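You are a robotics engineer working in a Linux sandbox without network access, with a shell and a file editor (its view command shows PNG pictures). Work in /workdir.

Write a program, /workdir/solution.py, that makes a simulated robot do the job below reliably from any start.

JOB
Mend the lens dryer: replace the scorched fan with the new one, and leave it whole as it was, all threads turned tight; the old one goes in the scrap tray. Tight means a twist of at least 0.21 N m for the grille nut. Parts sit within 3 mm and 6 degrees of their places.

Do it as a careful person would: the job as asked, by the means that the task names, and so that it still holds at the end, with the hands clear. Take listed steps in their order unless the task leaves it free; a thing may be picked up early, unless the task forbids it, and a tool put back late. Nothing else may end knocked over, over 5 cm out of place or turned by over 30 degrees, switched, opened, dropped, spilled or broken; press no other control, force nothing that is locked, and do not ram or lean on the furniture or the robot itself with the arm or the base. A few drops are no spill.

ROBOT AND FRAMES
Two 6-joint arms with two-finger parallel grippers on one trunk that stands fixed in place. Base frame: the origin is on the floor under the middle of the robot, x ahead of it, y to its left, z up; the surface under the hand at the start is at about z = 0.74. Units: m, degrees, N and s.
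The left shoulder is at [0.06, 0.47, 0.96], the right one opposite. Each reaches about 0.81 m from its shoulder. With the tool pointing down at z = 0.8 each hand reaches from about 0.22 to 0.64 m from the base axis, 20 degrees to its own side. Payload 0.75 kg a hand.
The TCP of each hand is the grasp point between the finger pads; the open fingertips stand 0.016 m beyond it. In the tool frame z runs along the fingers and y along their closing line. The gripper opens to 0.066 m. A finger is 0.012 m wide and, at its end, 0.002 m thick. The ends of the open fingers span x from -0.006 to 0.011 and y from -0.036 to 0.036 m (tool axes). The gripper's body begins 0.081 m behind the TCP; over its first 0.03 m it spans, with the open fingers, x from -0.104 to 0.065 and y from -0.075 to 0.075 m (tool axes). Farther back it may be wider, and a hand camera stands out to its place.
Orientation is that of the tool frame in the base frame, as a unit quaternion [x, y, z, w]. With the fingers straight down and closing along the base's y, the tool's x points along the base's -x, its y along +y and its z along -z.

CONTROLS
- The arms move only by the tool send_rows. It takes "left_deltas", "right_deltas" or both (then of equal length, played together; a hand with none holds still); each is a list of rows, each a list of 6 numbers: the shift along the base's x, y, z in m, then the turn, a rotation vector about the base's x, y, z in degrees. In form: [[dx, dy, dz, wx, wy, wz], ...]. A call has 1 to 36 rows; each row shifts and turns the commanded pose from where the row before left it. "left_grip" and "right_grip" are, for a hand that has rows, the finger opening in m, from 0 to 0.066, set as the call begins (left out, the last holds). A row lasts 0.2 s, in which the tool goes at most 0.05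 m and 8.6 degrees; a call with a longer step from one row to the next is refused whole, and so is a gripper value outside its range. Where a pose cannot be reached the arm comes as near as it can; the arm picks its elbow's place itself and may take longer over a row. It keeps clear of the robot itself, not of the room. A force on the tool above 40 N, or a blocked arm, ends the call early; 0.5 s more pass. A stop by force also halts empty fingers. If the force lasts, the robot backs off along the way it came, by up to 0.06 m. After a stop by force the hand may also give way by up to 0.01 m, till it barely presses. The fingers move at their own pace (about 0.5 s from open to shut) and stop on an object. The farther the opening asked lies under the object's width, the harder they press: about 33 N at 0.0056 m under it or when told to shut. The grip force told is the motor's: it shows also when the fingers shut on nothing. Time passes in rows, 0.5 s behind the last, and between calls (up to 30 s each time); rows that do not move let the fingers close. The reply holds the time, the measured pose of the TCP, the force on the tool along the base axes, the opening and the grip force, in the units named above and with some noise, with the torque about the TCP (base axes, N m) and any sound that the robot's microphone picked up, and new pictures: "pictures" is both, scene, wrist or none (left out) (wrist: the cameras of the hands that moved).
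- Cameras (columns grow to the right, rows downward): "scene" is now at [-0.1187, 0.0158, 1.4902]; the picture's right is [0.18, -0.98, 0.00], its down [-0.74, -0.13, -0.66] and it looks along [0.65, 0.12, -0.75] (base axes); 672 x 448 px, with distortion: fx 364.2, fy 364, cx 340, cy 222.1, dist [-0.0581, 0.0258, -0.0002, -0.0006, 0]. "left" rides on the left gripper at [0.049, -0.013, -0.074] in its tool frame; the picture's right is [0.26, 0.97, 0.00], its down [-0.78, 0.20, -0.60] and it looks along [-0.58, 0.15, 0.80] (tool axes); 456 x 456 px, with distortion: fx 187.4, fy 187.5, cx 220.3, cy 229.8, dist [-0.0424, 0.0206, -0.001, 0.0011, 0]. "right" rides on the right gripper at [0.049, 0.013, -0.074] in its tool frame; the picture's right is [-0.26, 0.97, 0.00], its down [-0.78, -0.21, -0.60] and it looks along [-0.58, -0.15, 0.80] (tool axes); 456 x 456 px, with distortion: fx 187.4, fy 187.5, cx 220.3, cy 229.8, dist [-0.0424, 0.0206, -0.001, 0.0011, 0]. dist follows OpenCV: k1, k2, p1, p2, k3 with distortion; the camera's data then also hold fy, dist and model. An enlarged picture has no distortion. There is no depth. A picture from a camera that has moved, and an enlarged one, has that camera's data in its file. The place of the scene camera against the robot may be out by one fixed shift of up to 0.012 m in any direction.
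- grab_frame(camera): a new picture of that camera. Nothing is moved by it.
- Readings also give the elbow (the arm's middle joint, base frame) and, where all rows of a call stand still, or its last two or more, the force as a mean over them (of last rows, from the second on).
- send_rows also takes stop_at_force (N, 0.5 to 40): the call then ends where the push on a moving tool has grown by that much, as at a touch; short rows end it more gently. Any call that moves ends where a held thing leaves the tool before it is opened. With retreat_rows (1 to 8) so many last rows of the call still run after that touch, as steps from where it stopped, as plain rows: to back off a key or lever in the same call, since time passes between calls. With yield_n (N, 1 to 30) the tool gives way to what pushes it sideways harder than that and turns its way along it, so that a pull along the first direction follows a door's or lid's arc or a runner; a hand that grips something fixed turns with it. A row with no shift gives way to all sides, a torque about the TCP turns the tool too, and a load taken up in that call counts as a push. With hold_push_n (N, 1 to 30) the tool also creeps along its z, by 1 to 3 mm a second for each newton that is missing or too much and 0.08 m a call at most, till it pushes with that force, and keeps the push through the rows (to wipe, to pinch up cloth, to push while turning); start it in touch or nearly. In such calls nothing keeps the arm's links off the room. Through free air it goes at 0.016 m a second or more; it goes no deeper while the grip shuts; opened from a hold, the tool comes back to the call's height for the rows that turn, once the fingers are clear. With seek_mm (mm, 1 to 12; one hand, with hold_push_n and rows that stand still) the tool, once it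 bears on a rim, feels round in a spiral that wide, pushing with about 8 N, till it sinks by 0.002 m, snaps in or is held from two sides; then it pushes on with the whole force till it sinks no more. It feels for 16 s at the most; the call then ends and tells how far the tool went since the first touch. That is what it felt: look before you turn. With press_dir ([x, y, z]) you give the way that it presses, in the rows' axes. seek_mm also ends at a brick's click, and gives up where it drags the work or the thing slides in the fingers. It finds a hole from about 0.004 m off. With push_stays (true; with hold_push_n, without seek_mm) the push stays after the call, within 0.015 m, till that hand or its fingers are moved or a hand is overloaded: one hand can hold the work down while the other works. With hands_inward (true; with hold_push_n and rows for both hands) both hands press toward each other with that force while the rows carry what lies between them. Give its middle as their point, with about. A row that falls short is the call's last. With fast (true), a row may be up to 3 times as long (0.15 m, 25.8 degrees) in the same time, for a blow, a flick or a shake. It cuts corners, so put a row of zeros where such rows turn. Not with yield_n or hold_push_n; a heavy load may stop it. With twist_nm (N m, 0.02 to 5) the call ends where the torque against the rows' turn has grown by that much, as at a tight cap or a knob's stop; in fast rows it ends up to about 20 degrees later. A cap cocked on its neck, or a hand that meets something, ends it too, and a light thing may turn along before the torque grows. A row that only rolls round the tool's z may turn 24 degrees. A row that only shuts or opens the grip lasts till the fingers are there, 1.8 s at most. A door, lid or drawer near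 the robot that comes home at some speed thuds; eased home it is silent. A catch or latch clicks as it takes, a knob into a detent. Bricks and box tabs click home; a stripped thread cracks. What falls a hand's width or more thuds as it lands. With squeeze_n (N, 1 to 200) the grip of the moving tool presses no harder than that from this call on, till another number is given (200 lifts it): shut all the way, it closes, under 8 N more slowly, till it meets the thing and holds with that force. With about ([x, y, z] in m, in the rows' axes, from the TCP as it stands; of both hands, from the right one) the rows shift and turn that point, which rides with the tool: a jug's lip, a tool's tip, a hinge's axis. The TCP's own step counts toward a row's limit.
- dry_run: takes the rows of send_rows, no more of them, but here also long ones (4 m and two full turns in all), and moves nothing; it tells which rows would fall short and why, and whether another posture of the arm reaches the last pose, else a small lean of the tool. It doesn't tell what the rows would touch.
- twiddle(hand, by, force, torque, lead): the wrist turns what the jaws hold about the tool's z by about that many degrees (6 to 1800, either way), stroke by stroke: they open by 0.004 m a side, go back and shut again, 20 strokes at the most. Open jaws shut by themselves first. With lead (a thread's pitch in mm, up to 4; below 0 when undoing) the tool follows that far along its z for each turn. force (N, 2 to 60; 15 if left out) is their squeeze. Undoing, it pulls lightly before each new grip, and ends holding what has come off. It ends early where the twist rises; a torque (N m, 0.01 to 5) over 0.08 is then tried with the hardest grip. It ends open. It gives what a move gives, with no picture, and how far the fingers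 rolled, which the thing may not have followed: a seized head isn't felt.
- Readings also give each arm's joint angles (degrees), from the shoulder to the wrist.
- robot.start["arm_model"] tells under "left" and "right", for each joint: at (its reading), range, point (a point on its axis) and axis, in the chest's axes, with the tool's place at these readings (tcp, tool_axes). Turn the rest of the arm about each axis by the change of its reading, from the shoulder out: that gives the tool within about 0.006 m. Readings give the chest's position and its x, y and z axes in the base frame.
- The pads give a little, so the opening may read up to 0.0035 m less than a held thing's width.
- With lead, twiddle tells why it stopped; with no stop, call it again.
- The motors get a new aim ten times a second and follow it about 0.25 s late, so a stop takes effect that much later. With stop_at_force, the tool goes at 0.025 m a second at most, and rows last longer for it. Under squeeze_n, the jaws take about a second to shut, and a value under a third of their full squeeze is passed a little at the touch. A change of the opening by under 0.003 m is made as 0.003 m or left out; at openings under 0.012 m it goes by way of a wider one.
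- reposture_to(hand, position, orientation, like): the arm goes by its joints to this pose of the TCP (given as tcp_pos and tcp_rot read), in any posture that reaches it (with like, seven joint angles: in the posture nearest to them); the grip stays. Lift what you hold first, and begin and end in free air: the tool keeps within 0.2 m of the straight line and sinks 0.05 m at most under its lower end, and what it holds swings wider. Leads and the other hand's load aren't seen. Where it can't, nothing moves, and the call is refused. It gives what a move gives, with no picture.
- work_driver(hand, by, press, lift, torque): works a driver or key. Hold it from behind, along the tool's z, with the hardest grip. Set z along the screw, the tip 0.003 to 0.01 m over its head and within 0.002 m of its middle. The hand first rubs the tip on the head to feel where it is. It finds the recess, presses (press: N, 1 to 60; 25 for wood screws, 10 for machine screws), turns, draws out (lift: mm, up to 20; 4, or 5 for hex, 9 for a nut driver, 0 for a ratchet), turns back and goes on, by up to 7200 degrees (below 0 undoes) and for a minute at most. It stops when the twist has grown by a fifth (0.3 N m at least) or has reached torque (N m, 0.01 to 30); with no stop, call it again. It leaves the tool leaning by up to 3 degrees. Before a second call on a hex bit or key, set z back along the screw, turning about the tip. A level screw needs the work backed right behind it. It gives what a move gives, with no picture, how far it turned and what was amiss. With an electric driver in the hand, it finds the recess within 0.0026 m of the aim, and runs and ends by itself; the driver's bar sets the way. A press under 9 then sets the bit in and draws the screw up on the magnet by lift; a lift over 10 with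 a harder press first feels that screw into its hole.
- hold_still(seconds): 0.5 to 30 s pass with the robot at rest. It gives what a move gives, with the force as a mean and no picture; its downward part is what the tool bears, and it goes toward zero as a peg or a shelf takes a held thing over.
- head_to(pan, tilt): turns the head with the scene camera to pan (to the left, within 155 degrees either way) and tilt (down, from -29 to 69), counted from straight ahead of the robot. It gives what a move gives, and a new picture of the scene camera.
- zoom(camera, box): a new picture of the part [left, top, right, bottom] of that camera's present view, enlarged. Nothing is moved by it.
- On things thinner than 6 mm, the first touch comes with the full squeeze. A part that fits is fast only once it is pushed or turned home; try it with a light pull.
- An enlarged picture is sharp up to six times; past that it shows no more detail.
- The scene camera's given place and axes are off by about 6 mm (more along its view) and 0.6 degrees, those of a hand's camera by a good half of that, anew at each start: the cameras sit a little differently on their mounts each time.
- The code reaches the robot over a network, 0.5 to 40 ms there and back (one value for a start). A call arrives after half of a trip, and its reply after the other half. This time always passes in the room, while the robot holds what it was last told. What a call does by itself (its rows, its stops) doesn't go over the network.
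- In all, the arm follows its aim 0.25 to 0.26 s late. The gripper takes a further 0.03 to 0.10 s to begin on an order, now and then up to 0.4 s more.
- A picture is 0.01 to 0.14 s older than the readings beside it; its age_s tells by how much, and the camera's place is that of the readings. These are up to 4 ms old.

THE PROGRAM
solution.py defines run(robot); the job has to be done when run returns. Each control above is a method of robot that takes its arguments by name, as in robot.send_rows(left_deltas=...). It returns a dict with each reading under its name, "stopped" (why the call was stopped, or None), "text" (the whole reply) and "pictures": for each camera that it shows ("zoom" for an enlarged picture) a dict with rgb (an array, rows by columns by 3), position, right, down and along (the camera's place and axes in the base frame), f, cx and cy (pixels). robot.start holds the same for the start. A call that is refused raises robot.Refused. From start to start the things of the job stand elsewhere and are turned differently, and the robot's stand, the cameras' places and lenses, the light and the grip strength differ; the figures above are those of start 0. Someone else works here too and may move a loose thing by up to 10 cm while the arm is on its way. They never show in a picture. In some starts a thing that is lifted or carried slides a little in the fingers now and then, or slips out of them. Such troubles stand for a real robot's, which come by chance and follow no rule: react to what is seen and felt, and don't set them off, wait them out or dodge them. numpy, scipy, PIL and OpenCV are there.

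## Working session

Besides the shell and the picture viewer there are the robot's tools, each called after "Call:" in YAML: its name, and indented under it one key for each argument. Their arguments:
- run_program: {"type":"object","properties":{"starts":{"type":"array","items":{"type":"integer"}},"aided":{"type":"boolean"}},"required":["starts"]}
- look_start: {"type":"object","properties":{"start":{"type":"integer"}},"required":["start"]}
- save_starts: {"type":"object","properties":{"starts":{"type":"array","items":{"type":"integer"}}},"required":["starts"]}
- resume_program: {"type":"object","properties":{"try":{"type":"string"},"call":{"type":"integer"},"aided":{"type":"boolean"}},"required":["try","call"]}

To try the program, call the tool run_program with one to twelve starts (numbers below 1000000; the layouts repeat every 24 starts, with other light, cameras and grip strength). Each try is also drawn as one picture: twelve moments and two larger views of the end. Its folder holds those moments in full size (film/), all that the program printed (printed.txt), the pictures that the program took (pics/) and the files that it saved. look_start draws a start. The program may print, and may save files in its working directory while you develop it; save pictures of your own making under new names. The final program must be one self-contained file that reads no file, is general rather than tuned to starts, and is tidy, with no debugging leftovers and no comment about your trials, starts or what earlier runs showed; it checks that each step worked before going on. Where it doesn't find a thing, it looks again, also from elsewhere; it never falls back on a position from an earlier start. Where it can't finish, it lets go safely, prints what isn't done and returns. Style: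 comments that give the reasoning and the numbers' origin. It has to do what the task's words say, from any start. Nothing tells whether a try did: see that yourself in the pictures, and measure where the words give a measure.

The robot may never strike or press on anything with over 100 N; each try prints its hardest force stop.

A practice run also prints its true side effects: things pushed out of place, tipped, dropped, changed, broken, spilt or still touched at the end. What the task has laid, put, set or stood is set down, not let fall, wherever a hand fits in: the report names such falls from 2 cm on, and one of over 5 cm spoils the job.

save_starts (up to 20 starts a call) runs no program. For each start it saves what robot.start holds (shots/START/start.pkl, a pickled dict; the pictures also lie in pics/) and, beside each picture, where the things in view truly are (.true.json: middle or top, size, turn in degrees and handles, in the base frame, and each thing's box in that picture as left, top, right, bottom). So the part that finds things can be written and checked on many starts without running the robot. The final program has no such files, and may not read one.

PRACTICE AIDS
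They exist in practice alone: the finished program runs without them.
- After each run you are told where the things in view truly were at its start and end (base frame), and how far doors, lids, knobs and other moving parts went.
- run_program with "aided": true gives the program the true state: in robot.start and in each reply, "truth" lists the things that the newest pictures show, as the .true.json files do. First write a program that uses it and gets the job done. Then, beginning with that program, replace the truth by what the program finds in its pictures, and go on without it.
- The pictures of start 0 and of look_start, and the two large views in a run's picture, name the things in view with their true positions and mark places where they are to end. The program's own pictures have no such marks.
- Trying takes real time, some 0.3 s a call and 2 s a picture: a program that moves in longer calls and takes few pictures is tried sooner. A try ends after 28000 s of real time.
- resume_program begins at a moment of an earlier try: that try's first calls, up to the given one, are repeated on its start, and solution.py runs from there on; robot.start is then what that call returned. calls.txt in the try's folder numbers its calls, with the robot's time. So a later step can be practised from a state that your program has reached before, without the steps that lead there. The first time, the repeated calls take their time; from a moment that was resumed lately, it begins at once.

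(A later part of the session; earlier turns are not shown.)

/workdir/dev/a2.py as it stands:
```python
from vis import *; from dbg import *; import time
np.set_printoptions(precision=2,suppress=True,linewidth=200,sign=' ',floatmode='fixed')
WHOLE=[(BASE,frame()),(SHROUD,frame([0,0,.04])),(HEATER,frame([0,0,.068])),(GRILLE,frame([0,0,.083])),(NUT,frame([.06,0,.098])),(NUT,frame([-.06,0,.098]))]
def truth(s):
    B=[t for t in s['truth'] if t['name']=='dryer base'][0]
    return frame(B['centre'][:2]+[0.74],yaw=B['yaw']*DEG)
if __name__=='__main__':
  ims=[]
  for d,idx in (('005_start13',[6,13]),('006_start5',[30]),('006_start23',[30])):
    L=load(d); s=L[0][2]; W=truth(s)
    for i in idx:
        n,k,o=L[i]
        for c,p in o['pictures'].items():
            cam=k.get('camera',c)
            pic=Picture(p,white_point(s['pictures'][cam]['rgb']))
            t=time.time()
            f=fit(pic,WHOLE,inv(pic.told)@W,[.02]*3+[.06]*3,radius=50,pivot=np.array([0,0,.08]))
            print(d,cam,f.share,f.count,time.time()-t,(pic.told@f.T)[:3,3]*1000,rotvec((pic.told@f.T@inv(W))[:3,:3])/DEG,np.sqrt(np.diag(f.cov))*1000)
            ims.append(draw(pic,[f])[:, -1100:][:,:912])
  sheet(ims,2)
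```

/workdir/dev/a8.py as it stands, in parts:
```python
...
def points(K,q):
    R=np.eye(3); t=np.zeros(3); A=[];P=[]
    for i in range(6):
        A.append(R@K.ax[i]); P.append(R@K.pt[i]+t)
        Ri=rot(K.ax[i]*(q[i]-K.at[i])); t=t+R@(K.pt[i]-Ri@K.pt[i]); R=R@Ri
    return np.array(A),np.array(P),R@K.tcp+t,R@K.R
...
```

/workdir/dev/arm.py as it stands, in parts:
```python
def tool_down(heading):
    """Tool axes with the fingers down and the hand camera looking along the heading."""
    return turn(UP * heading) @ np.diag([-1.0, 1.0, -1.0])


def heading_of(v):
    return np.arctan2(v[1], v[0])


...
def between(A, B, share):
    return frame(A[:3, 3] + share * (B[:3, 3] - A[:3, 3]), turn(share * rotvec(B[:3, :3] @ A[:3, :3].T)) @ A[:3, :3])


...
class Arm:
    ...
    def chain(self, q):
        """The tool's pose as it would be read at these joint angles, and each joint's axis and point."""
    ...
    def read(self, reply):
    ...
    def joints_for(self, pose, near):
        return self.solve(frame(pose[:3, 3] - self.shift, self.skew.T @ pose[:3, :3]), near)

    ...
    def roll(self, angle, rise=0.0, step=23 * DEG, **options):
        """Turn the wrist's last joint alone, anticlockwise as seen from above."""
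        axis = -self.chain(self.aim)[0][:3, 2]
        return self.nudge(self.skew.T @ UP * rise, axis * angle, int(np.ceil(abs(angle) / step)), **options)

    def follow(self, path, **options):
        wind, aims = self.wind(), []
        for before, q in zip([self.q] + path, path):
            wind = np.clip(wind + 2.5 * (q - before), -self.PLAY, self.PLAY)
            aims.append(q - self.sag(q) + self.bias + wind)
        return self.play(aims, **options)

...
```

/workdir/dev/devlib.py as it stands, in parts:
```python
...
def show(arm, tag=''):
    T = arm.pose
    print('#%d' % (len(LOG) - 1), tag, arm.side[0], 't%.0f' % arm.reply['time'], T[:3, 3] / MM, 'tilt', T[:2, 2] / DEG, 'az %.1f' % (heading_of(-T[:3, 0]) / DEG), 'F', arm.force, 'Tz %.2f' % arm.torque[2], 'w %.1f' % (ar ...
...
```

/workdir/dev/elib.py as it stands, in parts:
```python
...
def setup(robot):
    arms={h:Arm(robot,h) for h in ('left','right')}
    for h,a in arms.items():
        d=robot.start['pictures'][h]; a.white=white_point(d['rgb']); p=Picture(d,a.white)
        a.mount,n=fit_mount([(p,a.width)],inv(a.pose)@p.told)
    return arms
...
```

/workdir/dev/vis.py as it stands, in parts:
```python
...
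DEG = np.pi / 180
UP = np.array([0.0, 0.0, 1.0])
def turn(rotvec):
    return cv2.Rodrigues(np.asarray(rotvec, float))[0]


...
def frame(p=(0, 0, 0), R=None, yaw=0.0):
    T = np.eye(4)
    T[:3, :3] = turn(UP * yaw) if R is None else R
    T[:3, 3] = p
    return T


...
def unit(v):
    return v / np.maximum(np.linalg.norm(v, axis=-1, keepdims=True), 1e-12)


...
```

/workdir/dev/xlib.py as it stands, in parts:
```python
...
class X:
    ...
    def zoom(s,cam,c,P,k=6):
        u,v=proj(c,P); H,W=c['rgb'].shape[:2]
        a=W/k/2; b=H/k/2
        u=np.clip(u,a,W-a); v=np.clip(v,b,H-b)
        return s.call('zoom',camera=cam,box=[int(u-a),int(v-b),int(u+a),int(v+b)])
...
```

```bash
cd /workdir/dev && cat arm.py
```

```text
def tool_down(heading):
    """Tool axes with the fingers down and the hand camera looking along the heading."""
    return turn(UP * heading) @ np.diag([-1.0, 1.0, -1.0])


def heading_of(v):
    return np.arctan2(v[1], v[0])


def wrap(angle):
    return (angle + np.pi) % (2 * np.pi) - np.pi


def raised(T, dz):
    return frame(UP * dz) @ T


def between(A, B, share):
    return frame(A[:3, 3] + share * (B[:3, 3] - A[:3, 3]), turn(share * rotvec(B[:3, :3] @ A[:3, :3].T)) @ A[:3, :3])


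class Trouble(Exception):
    """A step did not come off; the job looks at the table afresh and goes on from what it finds."""


class Arm:
    JOINTS = [0, 1, 3, 4, 5, 6]
    PLAY = np.array([0.31, 0.6, 0.38, 0.14, 0.0, 0.28]) * DEG
    SLACK = np.array([0.1, 0.25, 0.25, 0.1, 0.2, 0.1]) * DEG

    def __init__(self, robot, side):
        self.robot, self.side = robot, side
        model, chest = robot.start["arm_model"][side], np.array(robot.start["chest position"])
        self.rest = np.array(model["at"])[self.JOINTS] * DEG
        self.limits = np.array(model["range"])[self.JOINTS] * DEG
        self.points = np.array(model["point"])[self.JOINTS] + chest
        self.axes = unit(np.array(model["axis"])[self.JOINTS])
        self.tool = frame(model["tcp"] + chest, Rotation.from_matrix(np.transpose(model["tool_axes"])).as_matrix())
        self.shoulder = self.points[1]
        self.shift, self.skew, self.bias = np.zeros(3), np.eye(3), np.zeros(6)
        self.read(robot.start)
        self.aim = self.q - self.sag(self.q)

    def chain(self, q):
        """The tool's pose as it would be read at these joint angles, and each joint's axis and point."""
        T, axes, points = np.eye(4), [], []
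        for axis, point, angle in zip(self.axes, self.points, q - self.rest):
            axes.append(T[:3, :3] @ axis)
            points.append(apply(T, point))
            R = turn(axis * angle)
            T = T @ frame(point - R @ point, R)
        return T @ self.tool, np.array(axes), np.array(points)

    def jacobian(self, q, point=(0, 0, 0)):
        T, axes, points = self.chain(q)
        return T, np.vstack([np.cross(axes, apply(T, point) - points).T, axes.T])

    def solve(self, goal, q):
        for _ in range(40):
            T, J = self.jacobian(q)
            miss = np.r_[goal[:3, 3] - T[:3, 3], rotvec(goal[:3, :3] @ T[:3, :3].T)]
            if np.abs(miss).max() < 1e-6:
                return q
            step = np.linalg.solve(J.T @ J + 1e-8 * np.eye(6), J.T @ miss)
            q = q + step / max(1, np.abs(step).max() / 0.3)
        raise Trouble(f"the {self.side} hand does not reach {goal[:3, 3].round(3)}")

    def sag(self, q):
        T, axes, points = self.chain(q)
        torque = np.zeros(6)
        for joints, mass, at in ((2, 0.84, points[2]), (3, 1.38, points[4]), (6, 0.7, apply(T, [0.005, 0, -0.1]))):
            torque[:joints] += (np.cross(at - points, -9.81 * mass * UP) * axes).sum(1)[:joints]
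        return torque * [0, 0.00198, 0.00152, 0.0078, 0.036, 0]

    def read(self, reply):
        self.reply = reply
        value = lambda name: np.array(reply[f"{self.side}_{name}"])
        q = value("joint angles")[self.JOINTS] * DEG
        T, J = self.jacobian(q)
        miss = np.r_[value("tcp_pos") - T[:3, 3], rotvec(Rotation.from_quat(value("tcp_rot")).as_matrix() @ T[:3, :3].T)]
        weight = 1 / np.repeat([0.12 * MM, 0.06 * DEG], 3)
        A = J * weight[:, None]
        self.q = q + np.linalg.solve(A.T @ A + np.eye(6) / (0.035 * DEG) ** 2, A.T @ (weight * miss))
        self.force, self.torque, self.width = value("contact_force"), value("torque"), float(value("width"))

    @property
    def pose(self):
        T = self.chain(self.q)[0]
        return frame(T[:3, 3] + self.shift, self.skew @ T[:3, :3])

    def correct(self, pose):
        T = self.chain(self.q)[0]
        self.shift, self.skew = pose[:3, 3] - T[:3, 3], pose[:3, :3] @ T[:3, :3].T

    def joints_for(self, pose, near):
        return self.solve(frame(pose[:3, 3] - self.shift, self.skew.T @ pose[:3, :3]), near)

    def send(self, rows, grip=None, **options):
        options[f"{self.side}_deltas"] = (np.array(rows) / [1, 1, 1, DEG, DEG, DEG]).tolist()
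        if grip is not None:
            options[f"{self.side}_grip"] = float(grip)
        self.read(self.robot.send_rows(**options))
        return self.reply["stopped"]

    def play(self, aims, **options):
        poses = [self.chain(aim)[0] for aim in [self.aim] + aims]
        rows = []
        for A, B in zip(poses, poses[1:]):
            row = np.r_[B[:3, 3] - A[:3, 3], rotvec(B[:3, :3] @ A[:3, :3].T)]
            pieces = 1 + int(max(np.linalg.norm(row[:3]) / 0.049, np.linalg.norm(row[3:]) / (8.5 * DEG)))
            rows += [row / pieces] * pieces
        self.aim = aims[-1]
        for k in range(0, len(rows), 36):
            if self.send(rows[k:k + 36], **options):
                self.forget()
                return self.reply["stopped"]

    def forget(self):
        self.aim = self.q - self.sag(self.q)

    def wind(self):
        """How far the aim leads each joint. In free air friction bounds that, which mends a lost aim."""
        lead = self.aim - self.q + self.sag(self.q)
        wind = np.clip(lead - self.bias, -self.PLAY - self.SLACK, self.PLAY + self.SLACK)
        self.bias = lead - wind
        return wind

    def anchor(self):
        T = self.chain(self.aim)[0]
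        self.read(self.robot.reposture_to(hand=self.side, position=T[:3, 3].tolist(),
                                          orientation=Rotation.from_matrix(T[:3, :3]).as_quat().tolist(),
                                          like=np.insert(self.aim / DEG, 2, 0).tolist()))

    def roll(self, angle, rise=0.0, step=23 * DEG, **options):
        """Turn the wrist's last joint alone, anticlockwise as seen from above."""
        axis = -self.chain(self.aim)[0][:3, 2]
        return self.nudge(self.skew.T @ UP * rise, axis * angle, int(np.ceil(abs(angle) / step)), **options)

    def follow(self, path, **options):
        wind, aims = self.wind(), []
        for before, q in zip([self.q] + path, path):
            wind = np.clip(wind + 2.5 * (q - before), -self.PLAY, self.PLAY)
            aims.append(q - self.sag(q) + self.bias + wind)
        return self.play(aims, **options)

    def move(self, goal, speed=0.1, **options):
        """A straight line to the goal, easing in and out."""
        start = self.pose
        seconds = max(np.linalg.norm(goal[:3, 3] - start[:3, 3]) / speed,
                      np.linalg.norm(rotvec(goal[:3, :3] @ start[:3, :3].T)) / (35 * DEG))
        count = int(np.ceil(seconds / 0.2)) + 1
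        pace = np.minimum(np.minimum(np.arange(count), np.arange(count)[::-1]) + 1, 2.5)
        path = [self.q]
        for share in np.cumsum(pace) / pace.sum():
            path.append(self.joints_for(between(start, goal, share), path[-1]))
        return self.follow(path[1:], **options)

    def nudge(self, shift=(0, 0, 0), spin=(0, 0, 0), rows=1, **options):
        """Shift and turn the aim itself: for moves in touch with something."""
        row = np.r_[shift, spin] / rows
        for _ in range(rows):
            T = self.chain(self.aim)[0]
            self.aim = self.solve(frame(T[:3, 3] + row[:3], turn(row[3:]) @ T[:3, :3]), self.aim)
        if self.send([row] * rows, **options):
            self.forget()
        return self.reply["stopped"]

    def steer(self, goal, point, sink=0.0, **options):
        """Bring a point of the tool over its place in the goal, by the nearly frictionless wrist alone."""
        pose, J = self.pose, self.jacobian(self.q, point)[1]
        miss = np.r_[self.skew.T @ (apply(goal, point) - apply(pose, point)) * [1, 1, 0], rotvec(goal[:3, :3] @ pose[:3, :3].T)]
        step = np.r_[0, 0, 0, np.linalg.solve(J[np.ix_([0, 1, 5], [3, 4, 5])], miss[[0, 1, 5]])]
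        step += np.linalg.solve(J, np.r_[self.skew.T @ UP * -sink, 0, 0, 0])
        wind = self.wind()
        bound = np.maximum(self.PLAY, np.abs(wind))
        lead = np.where(self.PLAY > 0, np.clip(wind + 2.5 * step, -bound, bound) - wind, 0)
        return self.play([self.aim + step + lead], **options)

    def settle(self, goal, point=(0, 0, 0), tolerance=0.5 * MM, **options):
        for _ in range(8):
            pose = self.pose
            miss, spin = apply(goal, point) - apply(pose, point), rotvec(goal[:3, :3] @ pose[:3, :3].T)
            note('   settle', miss / MM, spin / DEG)
            if np.linalg.norm(miss[:2]) > 3.5 * MM or abs(miss[2]) > 2.5 * MM or np.linalg.norm(spin[:2]) > 1.2 * DEG:
                self.move(goal, 0.03, **options)
            elif np.linalg.norm(miss[:2]) > tolerance or abs(spin[2]) > tolerance / 0.1:
                self.steer(goal, point, **options)
            else:
                break
```

```bash
cd /workdir/dev && cat devlib.py elib.py build.sh e11.py off.py calls.py dbg.py mont.py
```

```text
import pickle, time, os, traceback
np.set_printoptions(precision=1, suppress=True, linewidth=200, floatmode='fixed')
LOG = []; STATE = {}; SNAP = {}
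import io, sys, copy
def plain(x):
    if isinstance(x, Arm): return ('arm', {k: v for k, v in x.__dict__.items() if k not in ('robot', 'reply')})
    if isinstance(x, dict): return {k: plain(v) for k, v in x.items()}
    return x
def dumps(x): return pickle.dumps(plain(x))
def resume(robot, d, n):
    def back(x):
        if isinstance(x, tuple) and len(x) == 2 and isinstance(x[0], str) and x[0] == 'arm':
            a = Arm.__new__(Arm); a.__dict__.update(x[1]); a.robot = robot; a.read(robot.start); return a
        if isinstance(x, dict): return {k: back(v) for k, v in x.items()}
        return x
    STATE.update(back(pickle.loads(pickle.load(open('/workdir/runs/%s/snap.pkl' % d, 'rb'))[n])))
    LOG.extend([('none', {}, {})] * n)
def note(*a): print(*a)
class Rec:
    def __init__(s, robot):
        s._r = robot; s.start = dict(robot.start); s.Refused = robot.Refused; LOG.append(('start', {}, s.start))
    def __getattr__(s, name):
        def f(**k):
            o = getattr(s._r, name)(**k); LOG.append((name, k, o)); SNAP[len(LOG) - 1] = dumps(STATE)
            ex = [l for l in o['text'].split('\n') if l.strip() and not l.startswith(('left', 'right', 'time', 'chest', 'head', 'pictures', 'truth', 'stops so far'))]
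            if ex and name not in ('zoom', 'grab_frame', 'head_to'): print('  #%d %s:' % (len(LOG) - 1, name), ' | '.join(ex)[:500])
            return o
        return f
def show(arm, tag=''):
    T = arm.pose
    print('#%d' % (len(LOG) - 1), tag, arm.side[0], 't%.0f' % arm.reply['time'], T[:3, 3] / MM, 'tilt', T[:2, 2] / DEG, 'az %.1f' % (heading_of(-T[:3, 0]) / DEG), 'F', arm.force, 'Tz %.2f' % arm.torque[2], 'w %.1f' % (arm.width / MM), 'lead', (arm.aim - arm.q + arm.sag(arm.q)) / DEG)
def truths(o, names=None):
    for t in o.get('truth', []):
        if 'centre' in t and (names is None or any(n in t['name'] for n in names)):
            print('   truth', t['name'], t['centre'], t.get('yaw'), t.get('tilt'), t.get('foot_top_z'))
def run(robot):
    r = Rec(robot); sys.stdout = open('out.txt', 'w', buffering=1)
    try: main(r)
    except Exception: print(traceback.format_exc()[-900:])
    finally: pickle.dump(LOG, open('log.pkl', 'wb')); pickle.dump(SNAP, open('snap.pkl', 'wb'))
WHOLE=[(BASE,frame()),(SHROUD,frame([0,0,.04])),(HEATER,frame([0,0,.068])),(GRILLE,frame([0,0,.083])),(NUT,frame([.06,0,.098])),(NUT,frame([-.06,0,.098]))]
def setup(robot):
    arms={h:Arm(robot,h) for h in ('left','right')}
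    for h,a in arms.items():
        d=robot.start['pictures'][h]; a.white=white_point(d['rgb']); p=Picture(d,a.white)
        a.mount,n=fit_mount([(p,a.width)],inv(a.pose)@p.told)
    return arms
def shot(arm):
    p=Picture(arm.robot.grab_frame(camera=arm.side)['pictures'][arm.side],arm.white); hide_fingers(p,arm.mount,arm.width); return p
def calib(arm,W,parts=WHOLE,radius=40):
    p=shot(arm)
    f=fit(p,parts,inv(arm.pose@arm.mount)@W,[.02]*3+[.06]*3,radius=radius,pivot=np.array([0,0,.08]))
    arm.correct(W@inv(f.T)@inv(arm.mount)); print('calib',arm.side,'%.2f'%f.share,arm.shift/MM,rotvec(arm.skew)/DEG)
def level(T): return frame([T[0,3],T[1,3],0.74],yaw=heading_of(T[:3,0]))
def locate(arm,W,parts=WHOLE,radius=20,others=(),p=None):
    p=p or shot(arm); cam=arm.pose@arm.mount
    f=fit(p,parts,inv(cam)@W,[.02,.02,.003,.01,.01,.1],[(s,inv(cam)@T) for s,T in others],radius=radius,pivot=np.array([0,0,.08]))
    return cam@f.T,f,p
def putdown(A,xy,az,zt):
    T=frame([*xy,zt],tool_down(az)); top=A.pose[2,3]
    A.move(frame([*xy,top],tool_down(az))); A.move(raised(T,.015)); A.move(raised(T,-.003),.02); show(A,'down')
    A.nudge(grip=A.width+.016); A.move(frame([*xy,top],tool_down(az)),pictures='wrist')
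def unscrew(A,W,sx,rest):
    rise=0
    for i in range(7):
        parts=rest+[(NUT,frame([sx,0,.098+rise]))]
        V,f,p=locate(A,W,parts); W=STATE['W']=level(V)
        P=apply(V,[sx,0,.098+rise*.6+.024])
        G=frame(P,tool_down(heading_of(P-A.shoulder)-162*DEG))
        if i==0: A.move(raised(G,.02),grip=.05); A.move(G,.03)
        A.settle(G,tolerance=.001)
        A.nudge(rows=1,grip=0); assert A.width>.02
        if A.roll(324*DEG,0.0009): break
        show(A,'turned %.2f'%f.share); rise+=.0009
        if i<6: A.nudge(grip=0.05); A.roll(-324*DEG)
    return W
def held(A,parts,H,tag='',others=()):
    p=shot(A); cam=A.pose@A.mount
    f=fit(p,parts,inv(A.mount)@H,[.003]*3+[.06]*3,[(s,inv(cam)@T) for s,T in others],radius=12,pivot=inv(H)[:3,3])
    T=cam@f.T
    print('#%d'%(len(LOG)-1),tag,'held %.2f'%f.share,T[:3,3]/MM,'pitch %.1f roll %.1f yaw %.1f'%(T[2,0]/DEG,T[2,1]/DEG,heading_of(T[:3,0])/DEG),[(t['name'][:7],t['centre'],t['yaw'],t['tilt']) for t in LOG[-1][2].get('truth',[]) if t['name'] in (tag,'dryer base')])
    return A.mount@f.T
#!/bin/bash
cd /workdir/dev; cat vis.py arm.py devlib.py "$@" > ../solution.py; python3 -m py_compile ../solution.py
def note(*a): pass
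def main(robot):
    resume(robot,'016_start5',237); L,R,W=STATE['L'],STATE['R'],STATE['W']
    robot.zoom(camera='left',box=[150,90,302,242])
    G=frame(apply(W,[0,0,.0665+.009]),tool_down(-60*DEG))
    L.move(raised(G,.025),grip=.036); calib(L,W,WHOLE[:1]); robot.zoom(camera='left',box=[140,100,292,252])
    L.move(G,.03); L.settle(G,tolerance=.001); L.nudge(grip=0,pictures='wrist'); show(L,'shut'); P0=L.pose
    for dz in (.008,.016,.03,.085):
        L.move(raised(P0,dz),.03,pictures='wrist'); show(L); truths(L.reply,['scor','base']); assert L.force[2]>-16
    robot.zoom(camera='left',box=[140,100,292,252])
    putdown(L,(.497,.39),-10*DEG,.744+.025+.009+.002); truths(L.reply,['scor'])
    G=frame(apply(W,[0,0,.10]),tool_down(-60*DEG))
    L.move(raised(G,.05),.15); L.move(G,pictures='wrist'); robot.zoom(camera='left',box=[140,100,292,252])
    L.move(raised(G,.06),.15)
    L.move(frame([.22,.6,1.05],tool_down(0)),.2)
    robot.zoom(camera='scene',box=[290,185,402,260])
    robot.grab_frame(camera='scene')
    robot.zoom(camera='scene',box=[100,110,436,334])
    G=frame([.401,-.159,.74+.025+.009],tool_down(45*DEG))
    R.move(raised(G,.12),.15,grip=.04); R.move(raised(G,.04),pictures='wrist'); R.move(raised(G,.02),pictures='wrist');  robot.zoom(camera='right',box=[140,100,292,252])
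import glob,sys
exec(open('/workdir/dev/vis.py').read()+open('/workdir/dev/arm.py').read()+open('/workdir/dev/devlib.py').read()+open('/workdir/dev/elib.py').read())
from dbg import *
def arms_at(d,n,L):
    class Rb: start=L[n][2]
    S=pickle.loads(pickle.load(open('/workdir/runs/%s/snap.pkl'%d,'rb'))[n])
    m=n
    while 'left_tcp_pos' not in L[m][2] or 'right_tcp_pos' not in L[m][2]: m-=1
    for k,x in S.items():
        if isinstance(x,tuple):
            a=Arm.__new__(Arm); a.__dict__.update(x[1]); a.read(L[m][2]); S[k]=a
    return S
import sys,glob; from dbg import *
np.set_printoptions(precision=1,suppress=True,linewidth=200)
d=glob.glob('/workdir/runs/'+sys.argv[1]+'*')[0].split('/')[-1]; L=load(d)
for i in range(int(sys.argv[2]),min(len(L),int(sys.argv[3])+1)):
    n,k,o=L[i]
    hs=[h for h in ('left','right') if h+'_deltas' in k or k.get('hand')==h or k.get('camera')==h]
    if not hs: print(i,n,{a:b for a,b in k.items()}); continue
    for h in hs:
        r=np.array(k.get(h+'_deltas',np.zeros((0,6))))
        if h+'_tcp_pos' not in o: print(i,n,h[0]); continue
        print(i,n[:4],h[0],'t%.1f'%o['time'],len(r),r.sum(0)*[1000,1000,1000,1,1,1],{a[-4:]:b for a,b in k.items() if 'deltas' not in a and a not in('camera','position','orientation','like','hand')} or '',np.array(o[h+'_tcp_pos'])*1000,'F',o[h+'_contact_force'],'T',o[h+'_torque'],'w%.1f'%(o[h+'_width']*1000),'q6',o[h+'_joint angles'][6],o['stopped'] or '')
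import cv2, numpy as np, pickle
from PIL import Image
def draw(pic,fits,k=2):
    im=cv2.resize(pic.rgb,None,fx=k,fy=k,interpolation=cv2.INTER_CUBIC)
    if pic.hidden.any():
        cs,_=cv2.findContours(cv2.resize(pic.hidden,None,fx=k,fy=k),cv2.RETR_LIST,cv2.CHAIN_APPROX_SIMPLE); cv2.drawContours(im,cs,-1,(255,0,255),1)
    for f in fits:
        if not hasattr(f,'edges'): continue
        for uv,g,s in zip(f.edges.uv,f.good,f.sure):
            p=((uv+0.5)*k-0.5)*16
            cv2.circle(im,(int(p[0]),int(p[1])),18,(0,255,0) if g else (255,255,0) if s>0.3 else (255,0,0),-1,cv2.LINE_AA,4)
    return im
def sheet(ims,n,out='/workdir/dev/m.png'):
    w=max(i.shape[1] for i in ims); h=max(i.shape[0] for i in ims)
    W=Image.new('RGB',(w*n,h*((len(ims)+n-1)//n)))
    for k,i in enumerate(ims): W.paste(Image.fromarray(i),(w*(k%n),h*(k//n)))
    W.save(out)
def load(d): return pickle.load(open('/workdir/runs/'+d+'/log.pkl','rb'))
def plot(panels,out='/workdir/dev/m.png',w=600,h=300,n=3):
    ims=[]
    cols=[(200,0,0),(0,140,0),(0,0,220),(200,120,0),(150,0,150),(0,150,150)]
    for title,curves in panels:
        im=np.full((h,w,3),255,np.uint8)
        X=np.concatenate([c[0] for c in curves]); Y=np.concatenate([c[1] for c in curves])
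        x0,x1,y0,y1=X.min(),X.max()+1e-9,Y.min(),Y.max()+1e-9
        f=lambda x,y:np.c_[50+(np.array(x)-x0)/(x1-x0)*(w-60),h-20-(np.array(y)-y0)/(y1-y0)*(h-40)].astype(np.int32)
        for v in np.linspace(y0,y1,5):
            p=f([x0,x1],[v,v]); cv2.line(im,tuple(p[0]),tuple(p[1]),(220,220,220)); cv2.putText(im,'%.2f'%v,(0,p[0][1]),0,0.4,(0,0,0))
        for v in np.linspace(x0,x1,5):
            p=f([v],[y0]); cv2.putText(im,'%.2f'%v,(p[0][0]-25,h-4),0,0.4,(0,0,0))
        for k,c in enumerate(curves):
            p=f(c[0],c[1])
            if len(c)<3: cv2.polylines(im,[p],False,cols[k%6],1,cv2.LINE_AA)
            for a in p: cv2.circle(im,tuple(a),2,cols[k%6],-1)
        cv2.putText(im,title,(60,14),0,0.5,(0,0,0))
        ims.append(im)
    sheet(ims,n,out)
import sys
from PIL import Image, ImageDraw
# usage: mont.py out ncols [scale] files...
out=sys.argv[1]; n=int(sys.argv[2]); a=sys.argv[3:]
sc=1.0
try: sc=float(a[0]); a=a[1:]
except ValueError: pass
ims=[Image.open(f).convert('RGB') for f in a]
ims=[i.resize((int(i.width*sc),int(i.height*sc)),Image.LANCZOS) for i in ims]
w=max(i.width for i in ims); h=max(i.height for i in ims)
W=Image.new('RGB',(w*n,h*((len(ims)+n-1)//n)))
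for k,i in enumerate(ims):
    ImageDraw.Draw(i).text((3,3),a[k].split('/')[-1],fill=(0,255,0))
    W.paste(i,(w*(k%n),h*(k//n)))
W.save(out)
```

View /workdir/start0/pics/000_scene.png

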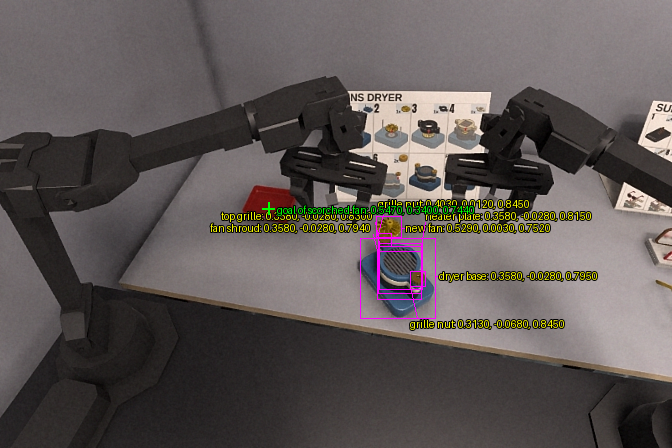

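```bash
cd /workdir && ls runs; ls runs/017_start5/pics | grep png; cat runs/017_start5/printed.txt | tail -30 | cut -c1-400; cat shots/5/pics/000_scene.true.json | head -c 3000; nproc; free -g
```

```text
003_start0
004_start13
005_start13
006_start23
006_start5
007_start1
007_start12
008_start12
009_start5
010_start5
011_start5
012_start5
013_start5
014_start5
015_start5
016_start5
017_start5
283_left.png
284_zoom.png
286_left.png
287_zoom.png
289_left.png
290_left.png
291_left.png
292_left.png
293_left.png
294_zoom.png
300_left.png
302_left.png
303_zoom.png
306_zoom.png
307_scene.png
308_zoom.png
310_right.png
311_right.png
312_zoom.png
{"time_s": 0.0, "things": [{"name": "dryer base", "centre": [0.34, 0.012, 0.795], "size": [0.164, 0.112, 0.111], "yaw": -79.0, "tilt": 0, "foot_top_z": [0.74, 0.851], "box": [351, 167, 416, 210]}, {"name": "new fan", "centre": [0.401, -0.159, 0.752], "size": [0.066, 0.066, 0.025], "yaw": 111.0, "tilt": 0, "foot_top_z": [0.74, 0.765], "box": [435, 173, 459, 195]}, {"name": "fan shroud", "centre": [0.34, 0.012, 0.794], "size": [0.144, 0.092, 0.028], "yaw": -79.0, "tilt": 0, "foot_top_z": [0.78, 0.808], "box": [356, 165, 413, 199]}, {"name": "heater plate", "centre": [0.34, 0.012, 0.815], "size": [0.144, 0.092, 0.015], "yaw": -79.0, "tilt": 0, "foot_top_z": [0.808, 0.823], "box": [356, 162, 414, 193]}, {"name": "top grille", "centre": [0.34, 0.012, 0.83], "size": [0.144, 0.092, 0.015], "yaw": -79.0, "tilt": 0, "foot_top_z": [0.823, 0.838], "box": [356, 156, 415, 189]}, {"name": "grille nut", "centre": [0.328, 0.071, 0.845], "size": [0.029, 0.029, 0.015], "yaw": -79.0, "tilt": 0, "foot_top_z": [0.838, 0.853], "box": [356, 162, 368, 174]}, {"name": "grille nut", "centre": [0.352, -0.047, 0.845], "size": [0.029, 0.029, 0.015], "yaw": -79.0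, "tilt": 0, "foot_top_z": [0.838, 0.853], "box": [405, 163, 418, 175]}, {"name": "scrap", "top": [0.497, 0.39, 0.744], "size": [0.124, 0.104], "yaw": -90.0}, {"name": "leaflet", "centre": [0.65, 0.039, 0.873], "size": [0.42, 0.193, 0.265], "yaw": -99.0, "tilt": 0, "foot_top_z": [0.74, 1.005], "box": [315, -2, 476, 151]}, {"name": "scrap tray", "centre": [0.497, 0.39, 0.752], "size": [0.13, 0.11, 0.025], "yaw": -90.0, "tilt": 0, "foot_top_z": [0.74, 0.765], "box": [239, 105, 292, 143]}]}2
               total        used        free      shared  buff/cache   available
Mem:               3           0           3           0           0           3
Swap:              0           0           0
```

```bash
cd /workdir/runs/017_start5/pics && python3 /workdir/dev/mont.py /workdir/dev/m.png 3 0.9 287_zoom.png 294_zoom.png 303_zoom.png 312_zoom.png 310_right.png 300_left.png; python3 -c "
from PIL import Image
import glob
for f in sorted(glob.glob('*.png')): print(f, Image.open(f).size)"; tail -5 ../calls.txt
```

```text
283_left.png (456, 456)
284_zoom.png (456, 456)
286_left.png (456, 456)
287_zoom.png (456, 456)
289_left.png (456, 456)
290_left.png (456, 456)
291_left.png (456, 456)
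292_left.png (456, 456)
293_left.png (456, 456)
294_zoom.png (456, 456)
300_left.png (456, 456)
302_left.png (456, 456)
303_zoom.png (456, 456)
306_zoom.png (672, 448)
307_scene.png (672, 448)
308_zoom.png (672, 448)
310_right.png (456, 456)
311_right.png (456, 456)
312_zoom.png (456, 456)
261 365.0 s zoom
262 367.6 s send_rows
263 369.3 s send_rows
264 370.4 s send_rows
265 370.4 s zoom
```

View /workdir/dev/m.png

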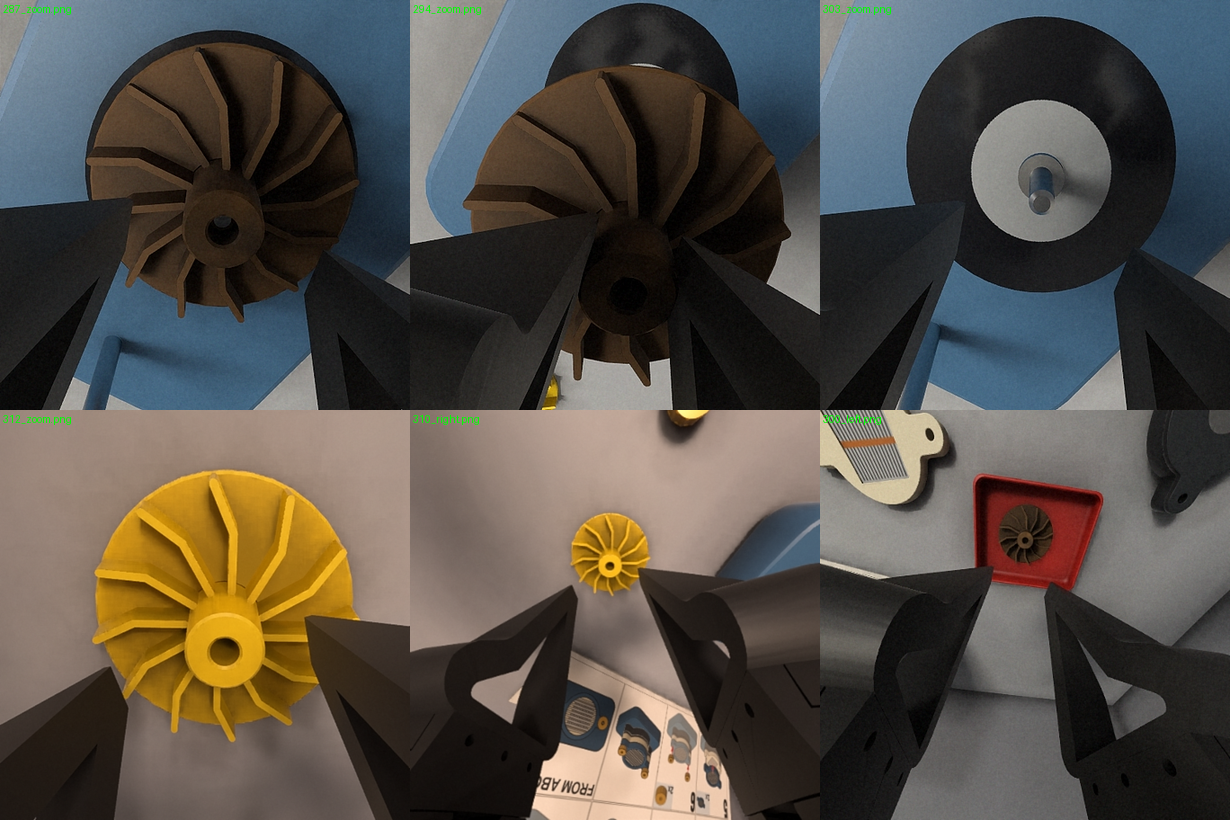

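```bash
cd /workdir/runs && grep -H calib */out.txt */printed.txt 2>/dev/null | cut -c1-140 | sort -u | head -50; cat ../dev/a10.py; cat ../dev/a7.py
```

```text
009_start5/printed.txt:calib left 0.84 [2.81 8.04 2.52] [0.55 3.46 1.73]
009_start5/printed.txt:calib left 0.85 [3.29 8.84 1.06] [0.63 3.36 1.96]
009_start5/printed.txt:calib left 0.90 [3.49 9.02 1.06] [0.53 3.46 2.19]
010_start5/printed.txt:calib left 0.58 [2.11 8.10 1.42] [0.42 3.42 1.76]
010_start5/printed.txt:calib left 0.65 [2.91 8.99 0.57] [0.61 3.39 1.96]
011_start5/printed.txt:calib left 0.67 [2.9 7.8 2.2] [0.4 3.4 1.5]
011_start5/printed.txt:calib left 0.75 [3.2 8.8 1.1] [1.1 2.8 1.5]
013_start5/printed.txt:calib left 0.68 [ 0.8 38.7  2.0] [0.5 3.1 8.8]
013_start5/printed.txt:calib right 0.85 [-4.1  3.5  0.9] [ 0.5 -0.7 -4.6]
013_start5/printed.txt:calib right 0.98 [-3.7  3.2  0.9] [ 0.7 -0.8 -4.6]
014_start5/out.txt:calib left 0.79 [3.5 9.7 1.6] [0.7 3.2 0.7]
016_start5/out.txt:calib left 0.36 [0.9 8.8 2.2] [1.2 2.1 1.5]
016_start5/out.txt:calib left 0.41 [ 4.1 10.3  1.5] [0.6 3.4 1.4]
016_start5/out.txt:calib left 0.65 [ 4.3 10.1  1.5] [0.9 3.6 1.4]
016_start5/out.txt:calib left 0.70 [3.6 9.3 1.8] [1.0 3.5 0.9]
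017_start5/out.txt:calib left 0.49 [3.7 9.9 1.4] [0.6 3.5 0.8]
from off import *; import json
FANM=[Solid("yellow",0,3,[Shape(32)])]
TRAYM=[Solid("red",0,24,[Shape(10,a=54,b=44)])]
S={}
def collect(p,bodies,tag):
    v,u=np.mgrid[0:p.height,0:p.width]; uv=np.c_[u.ravel(),v.ravel()].astype(float)
    dep,c=first_hit(bodies,p.rays(uv)); c=c.reshape(u.shape)
    near=cv2.dilate((c>0).astype(np.uint8),np.ones((15,15)))>0
    for k,n in enumerate(COLOUR_NAMES):
        m=(cv2.erode((c==k).astype(np.uint8),np.ones((5,5)))>0)&(p.hidden==0)&near
        if m.sum()>30: S.setdefault(n,[]).append(np.percentile(p.tones[m],[10,50,90],axis=0))
for d in ('005_start13','006_start23','006_start5','007_start1','007_start12'):
    L=load(d); s=L[0][2]; B=[t for t in s['truth'] if t['name']=='dryer base'][0]; W=frame(B['centre'][:2]+[0.74],yaw=B['yaw']*DEG)
    class Rb: start=s
    arms=setup(Rb)
    for h in arms:
        ps=[o for n,k,o in L[1:] if h in o.get('pictures',{})]
        for o in ps[:: max(1,len(ps)//3)]:
            A=arms[h]; A.read(o); p=Picture(o['pictures'][h],A.white); hide_fingers(p,A.mount,A.width)
            f=fit(p,WHOLE,inv(A.pose@A.mount)@W,[.02]*3+[.06]*3,radius=40,pivot=np.array([0,0,.08]))
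            if f.share>.6: collect(p,[(x,f.T@T) for x,T in WHOLE],d)
np.set_printoptions(precision=2)
for n,v in S.items():
    v=np.array(v); print(n,len(v))
    for j in range(3): print('   p10',np.percentile(v[:,0,j],[5,50]),'med',np.percentile(v[:,1,j],[5,50,95]),'p90',np.percentile(v[:,2,j],[50,95]))
from a2 import *; from kin import Kin,rot
ims=[]; OUT=[]
for d in ('007_start1','007_start12'):
    L=load(d); s=L[0][2]; W=truth(s)
    for h in ('left','right'):
        K=Kin(s['arm_model'][h]); wp=white_point(s['pictures'][h]['rgb'])
        obs=[o for n,k,o in L if h in o.get('pictures',{})]
        pics=[Picture(o['pictures'][h],wp) for o in obs]
        reads=[frame(o[h+'_tcp_pos'],Rotation.from_quat(o[h+'_tcp_rot']).as_matrix()) for o in obs]
        tolds=[inv(r)@p.told for r,p in zip(reads,pics)]
        print('told',tolds[0][:3,3]*1000,np.mean([t[:3,3] for t in tolds],0)*1000,np.std([t[:3,3] for t in tolds],0)*1000, 'fk err',np.std([K.meas(o,h)[1] for o in obs],0)*1000)
        m,n=fit_mount([(p,0.066) for p in pics[1:5]],tolds[1])
        rec=[]
        for o,p,r in zip(obs,pics,reads):
            hide_fingers(p,m,0.066)
            f=fit(p,WHOLE,inv(r@m)@W,[.02]*3+[.06]*3,radius=30,pivot=np.array([0,0,.08]))
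            A=W@inv(f.T)@inv(m)
            if f.count>100:
                print(f.count,'%.2f'%f.share,(A-r)[:3,3]*1000,rotvec(A[:3,:3]@r[:3,:3].T)/DEG,r[:3,3],o[h+'_joint angles'][-1])
                rec.append((K.meas(o,h)[0],f.T,f.cov))
                if len(ims)<8 and len(rec)%3==0: ims.append(draw(p,[f],1))
        OUT.append((K,m,W,rec))
pickle.dump(OUT,open('a7.pkl','wb'))
L=load('006_start23'); s=L[0][2]; h='right'
obs=[o for n,k,o in L if h in o.get('pictures',{})][1:5]; K=Kin(s['arm_model'][h])
m,n=fit_mount([(Picture(o['pictures'][h]),o[h+'_width']) for o in obs],inv(frame(*K.fk(K.at)))@Picture(s['pictures'][h]).told)
for o in obs:
    p=Picture(o['pictures'][h]); hide_fingers(p,m,o[h+'_width']); ims.append(draw(p,[],1))
sheet(ims,4)
```

```bash
cd /workdir/dev && cp arm.py arm_old.py && cp vis.py vis_old.py && python3 - <<'E'
s=open('arm.py').read()
s=s.replace('''    def nudge(self, shift''','''    def stretch(self, pose):
        """How far the wrist's centre would lie beyond the arm's reach."""
        wrist = pose[:3, 3] - self.shift - self.HAND * self.skew.T @ pose[:3, 2]
        return np.linalg.norm(wrist - self.shoulder) - self.REACH

    def facing(self, point):
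        return heading_of(point - self.shoulder)

    def eased(self, pose):
        """The pose, leant outward about the TCP as far as it takes to reach it."""
        lean = turn(turn(UP * self.facing(pose[:3, 3])) @ [0, -0.5 * DEG, 0])
        for _ in range(90):
            if self.stretch(pose) < 0:
                break
            pose = frame(pose[:3, 3], lean @ pose[:3, :3])
        return pose

    def polar(self, pose):
        """Bearing, radius and height about the shoulder; then roll and lean, counted from that bearing."""
        offset, bearing = pose[:3, 3] - self.shoulder, self.facing(pose[:3, 3])
        R = turn(-UP * bearing) @ pose[:3, :3]
        lean = unit(np.cross(R[:, 2], UP)) * np.arccos(np.clip(-R[2, 2], -1, 1))
        return np.r_[bearing, np.hypot(*offset[:2]), pose[2, 3], heading_of(-turn(-lean) @ R[:, 0]), lean[:2]]

    def travel(self, goal, level, **options):
        """Up to the level, round the shoulder and down again: the wrist never passes the end of its roll."""
        first, last = self.polar(self.pose), self.polar(goal)
        corners = np.array([first, first, last, last])
        corners[1:3, 2] = np.maximum(corners[1:3, 2], level)
        path = [self.q]
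        for a, b in zip(corners, corners[1:]):
            seconds = (np.abs(b - a) / [30 * DEG, 0.2, 0.15, 36 * DEG, 20 * DEG, 20 * DEG]).max()
            for share in easing(seconds) if seconds else ():
                bearing, radius, z, roll, *lean = a + share * (b - a)
                pose = frame(self.shoulder * [1, 1, 0], yaw=bearing) @ frame([radius, 0, z], turn(lean + [0]) @ tool_down(roll))
                path.append(self.joints_for(self.eased(pose), path[-1]))
        return self.follow(path[1:], **options)

    def nudge(self, shift''')
s=s.replace('''        count = int(np.ceil(seconds / 0.2)) + 1
        pace = np.minimum(np.minimum(np.arange(count), np.arange(count)[::-1]) + 1, 2.5)
        path = [self.q]
        for share in np.cumsum(pace) / pace.sum():
            path.append(self.joints_for(between(start, goal, share), path[-1]))''','''        path = [self.q]
        for share in easing(seconds):
            path.append(self.joints_for(self.eased(between(start, goal, share)), path[-1]))''')
s=s.replace('''class Trouble''','''def easing(seconds):
    """The share of the way done after each row of 0.2 s, slower at both ends."""
    count = int(np.ceil(seconds / 0.2)) + 1
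    pace = np.minimum(np.minimum(np.arange(count), np.arange(count)[::-1]) + 1, 2.5)
    return np.cumsum(pace) / pace.sum()


class Trouble''')
s=s.replace('''    PLAY = np''','''    HAND, REACH = 0.2, 0.601
    PLAY = np''',1)
open('arm.py','w').write(s)
E
cat > e12.py <<'E'
def main(robot):
    arms=setup(robot)
    for h,a in arms.items():
        a.travel(frame([.3,a.shoulder[1],1.0],tool_down(0)),1.0); show(a)
        T,ax,pt=a.chain(a.q); print(np.linalg.norm(np.cross(pt[4]-T[:3,3],ax[4])), a.shoulder, a.points[0])
    robot.head_to(pan=0,tilt=52)
    robot.zoom(camera='scene',box=[112,60,560,359])
E
./build.sh elib.py e12.py
```

```text
(no output)
```

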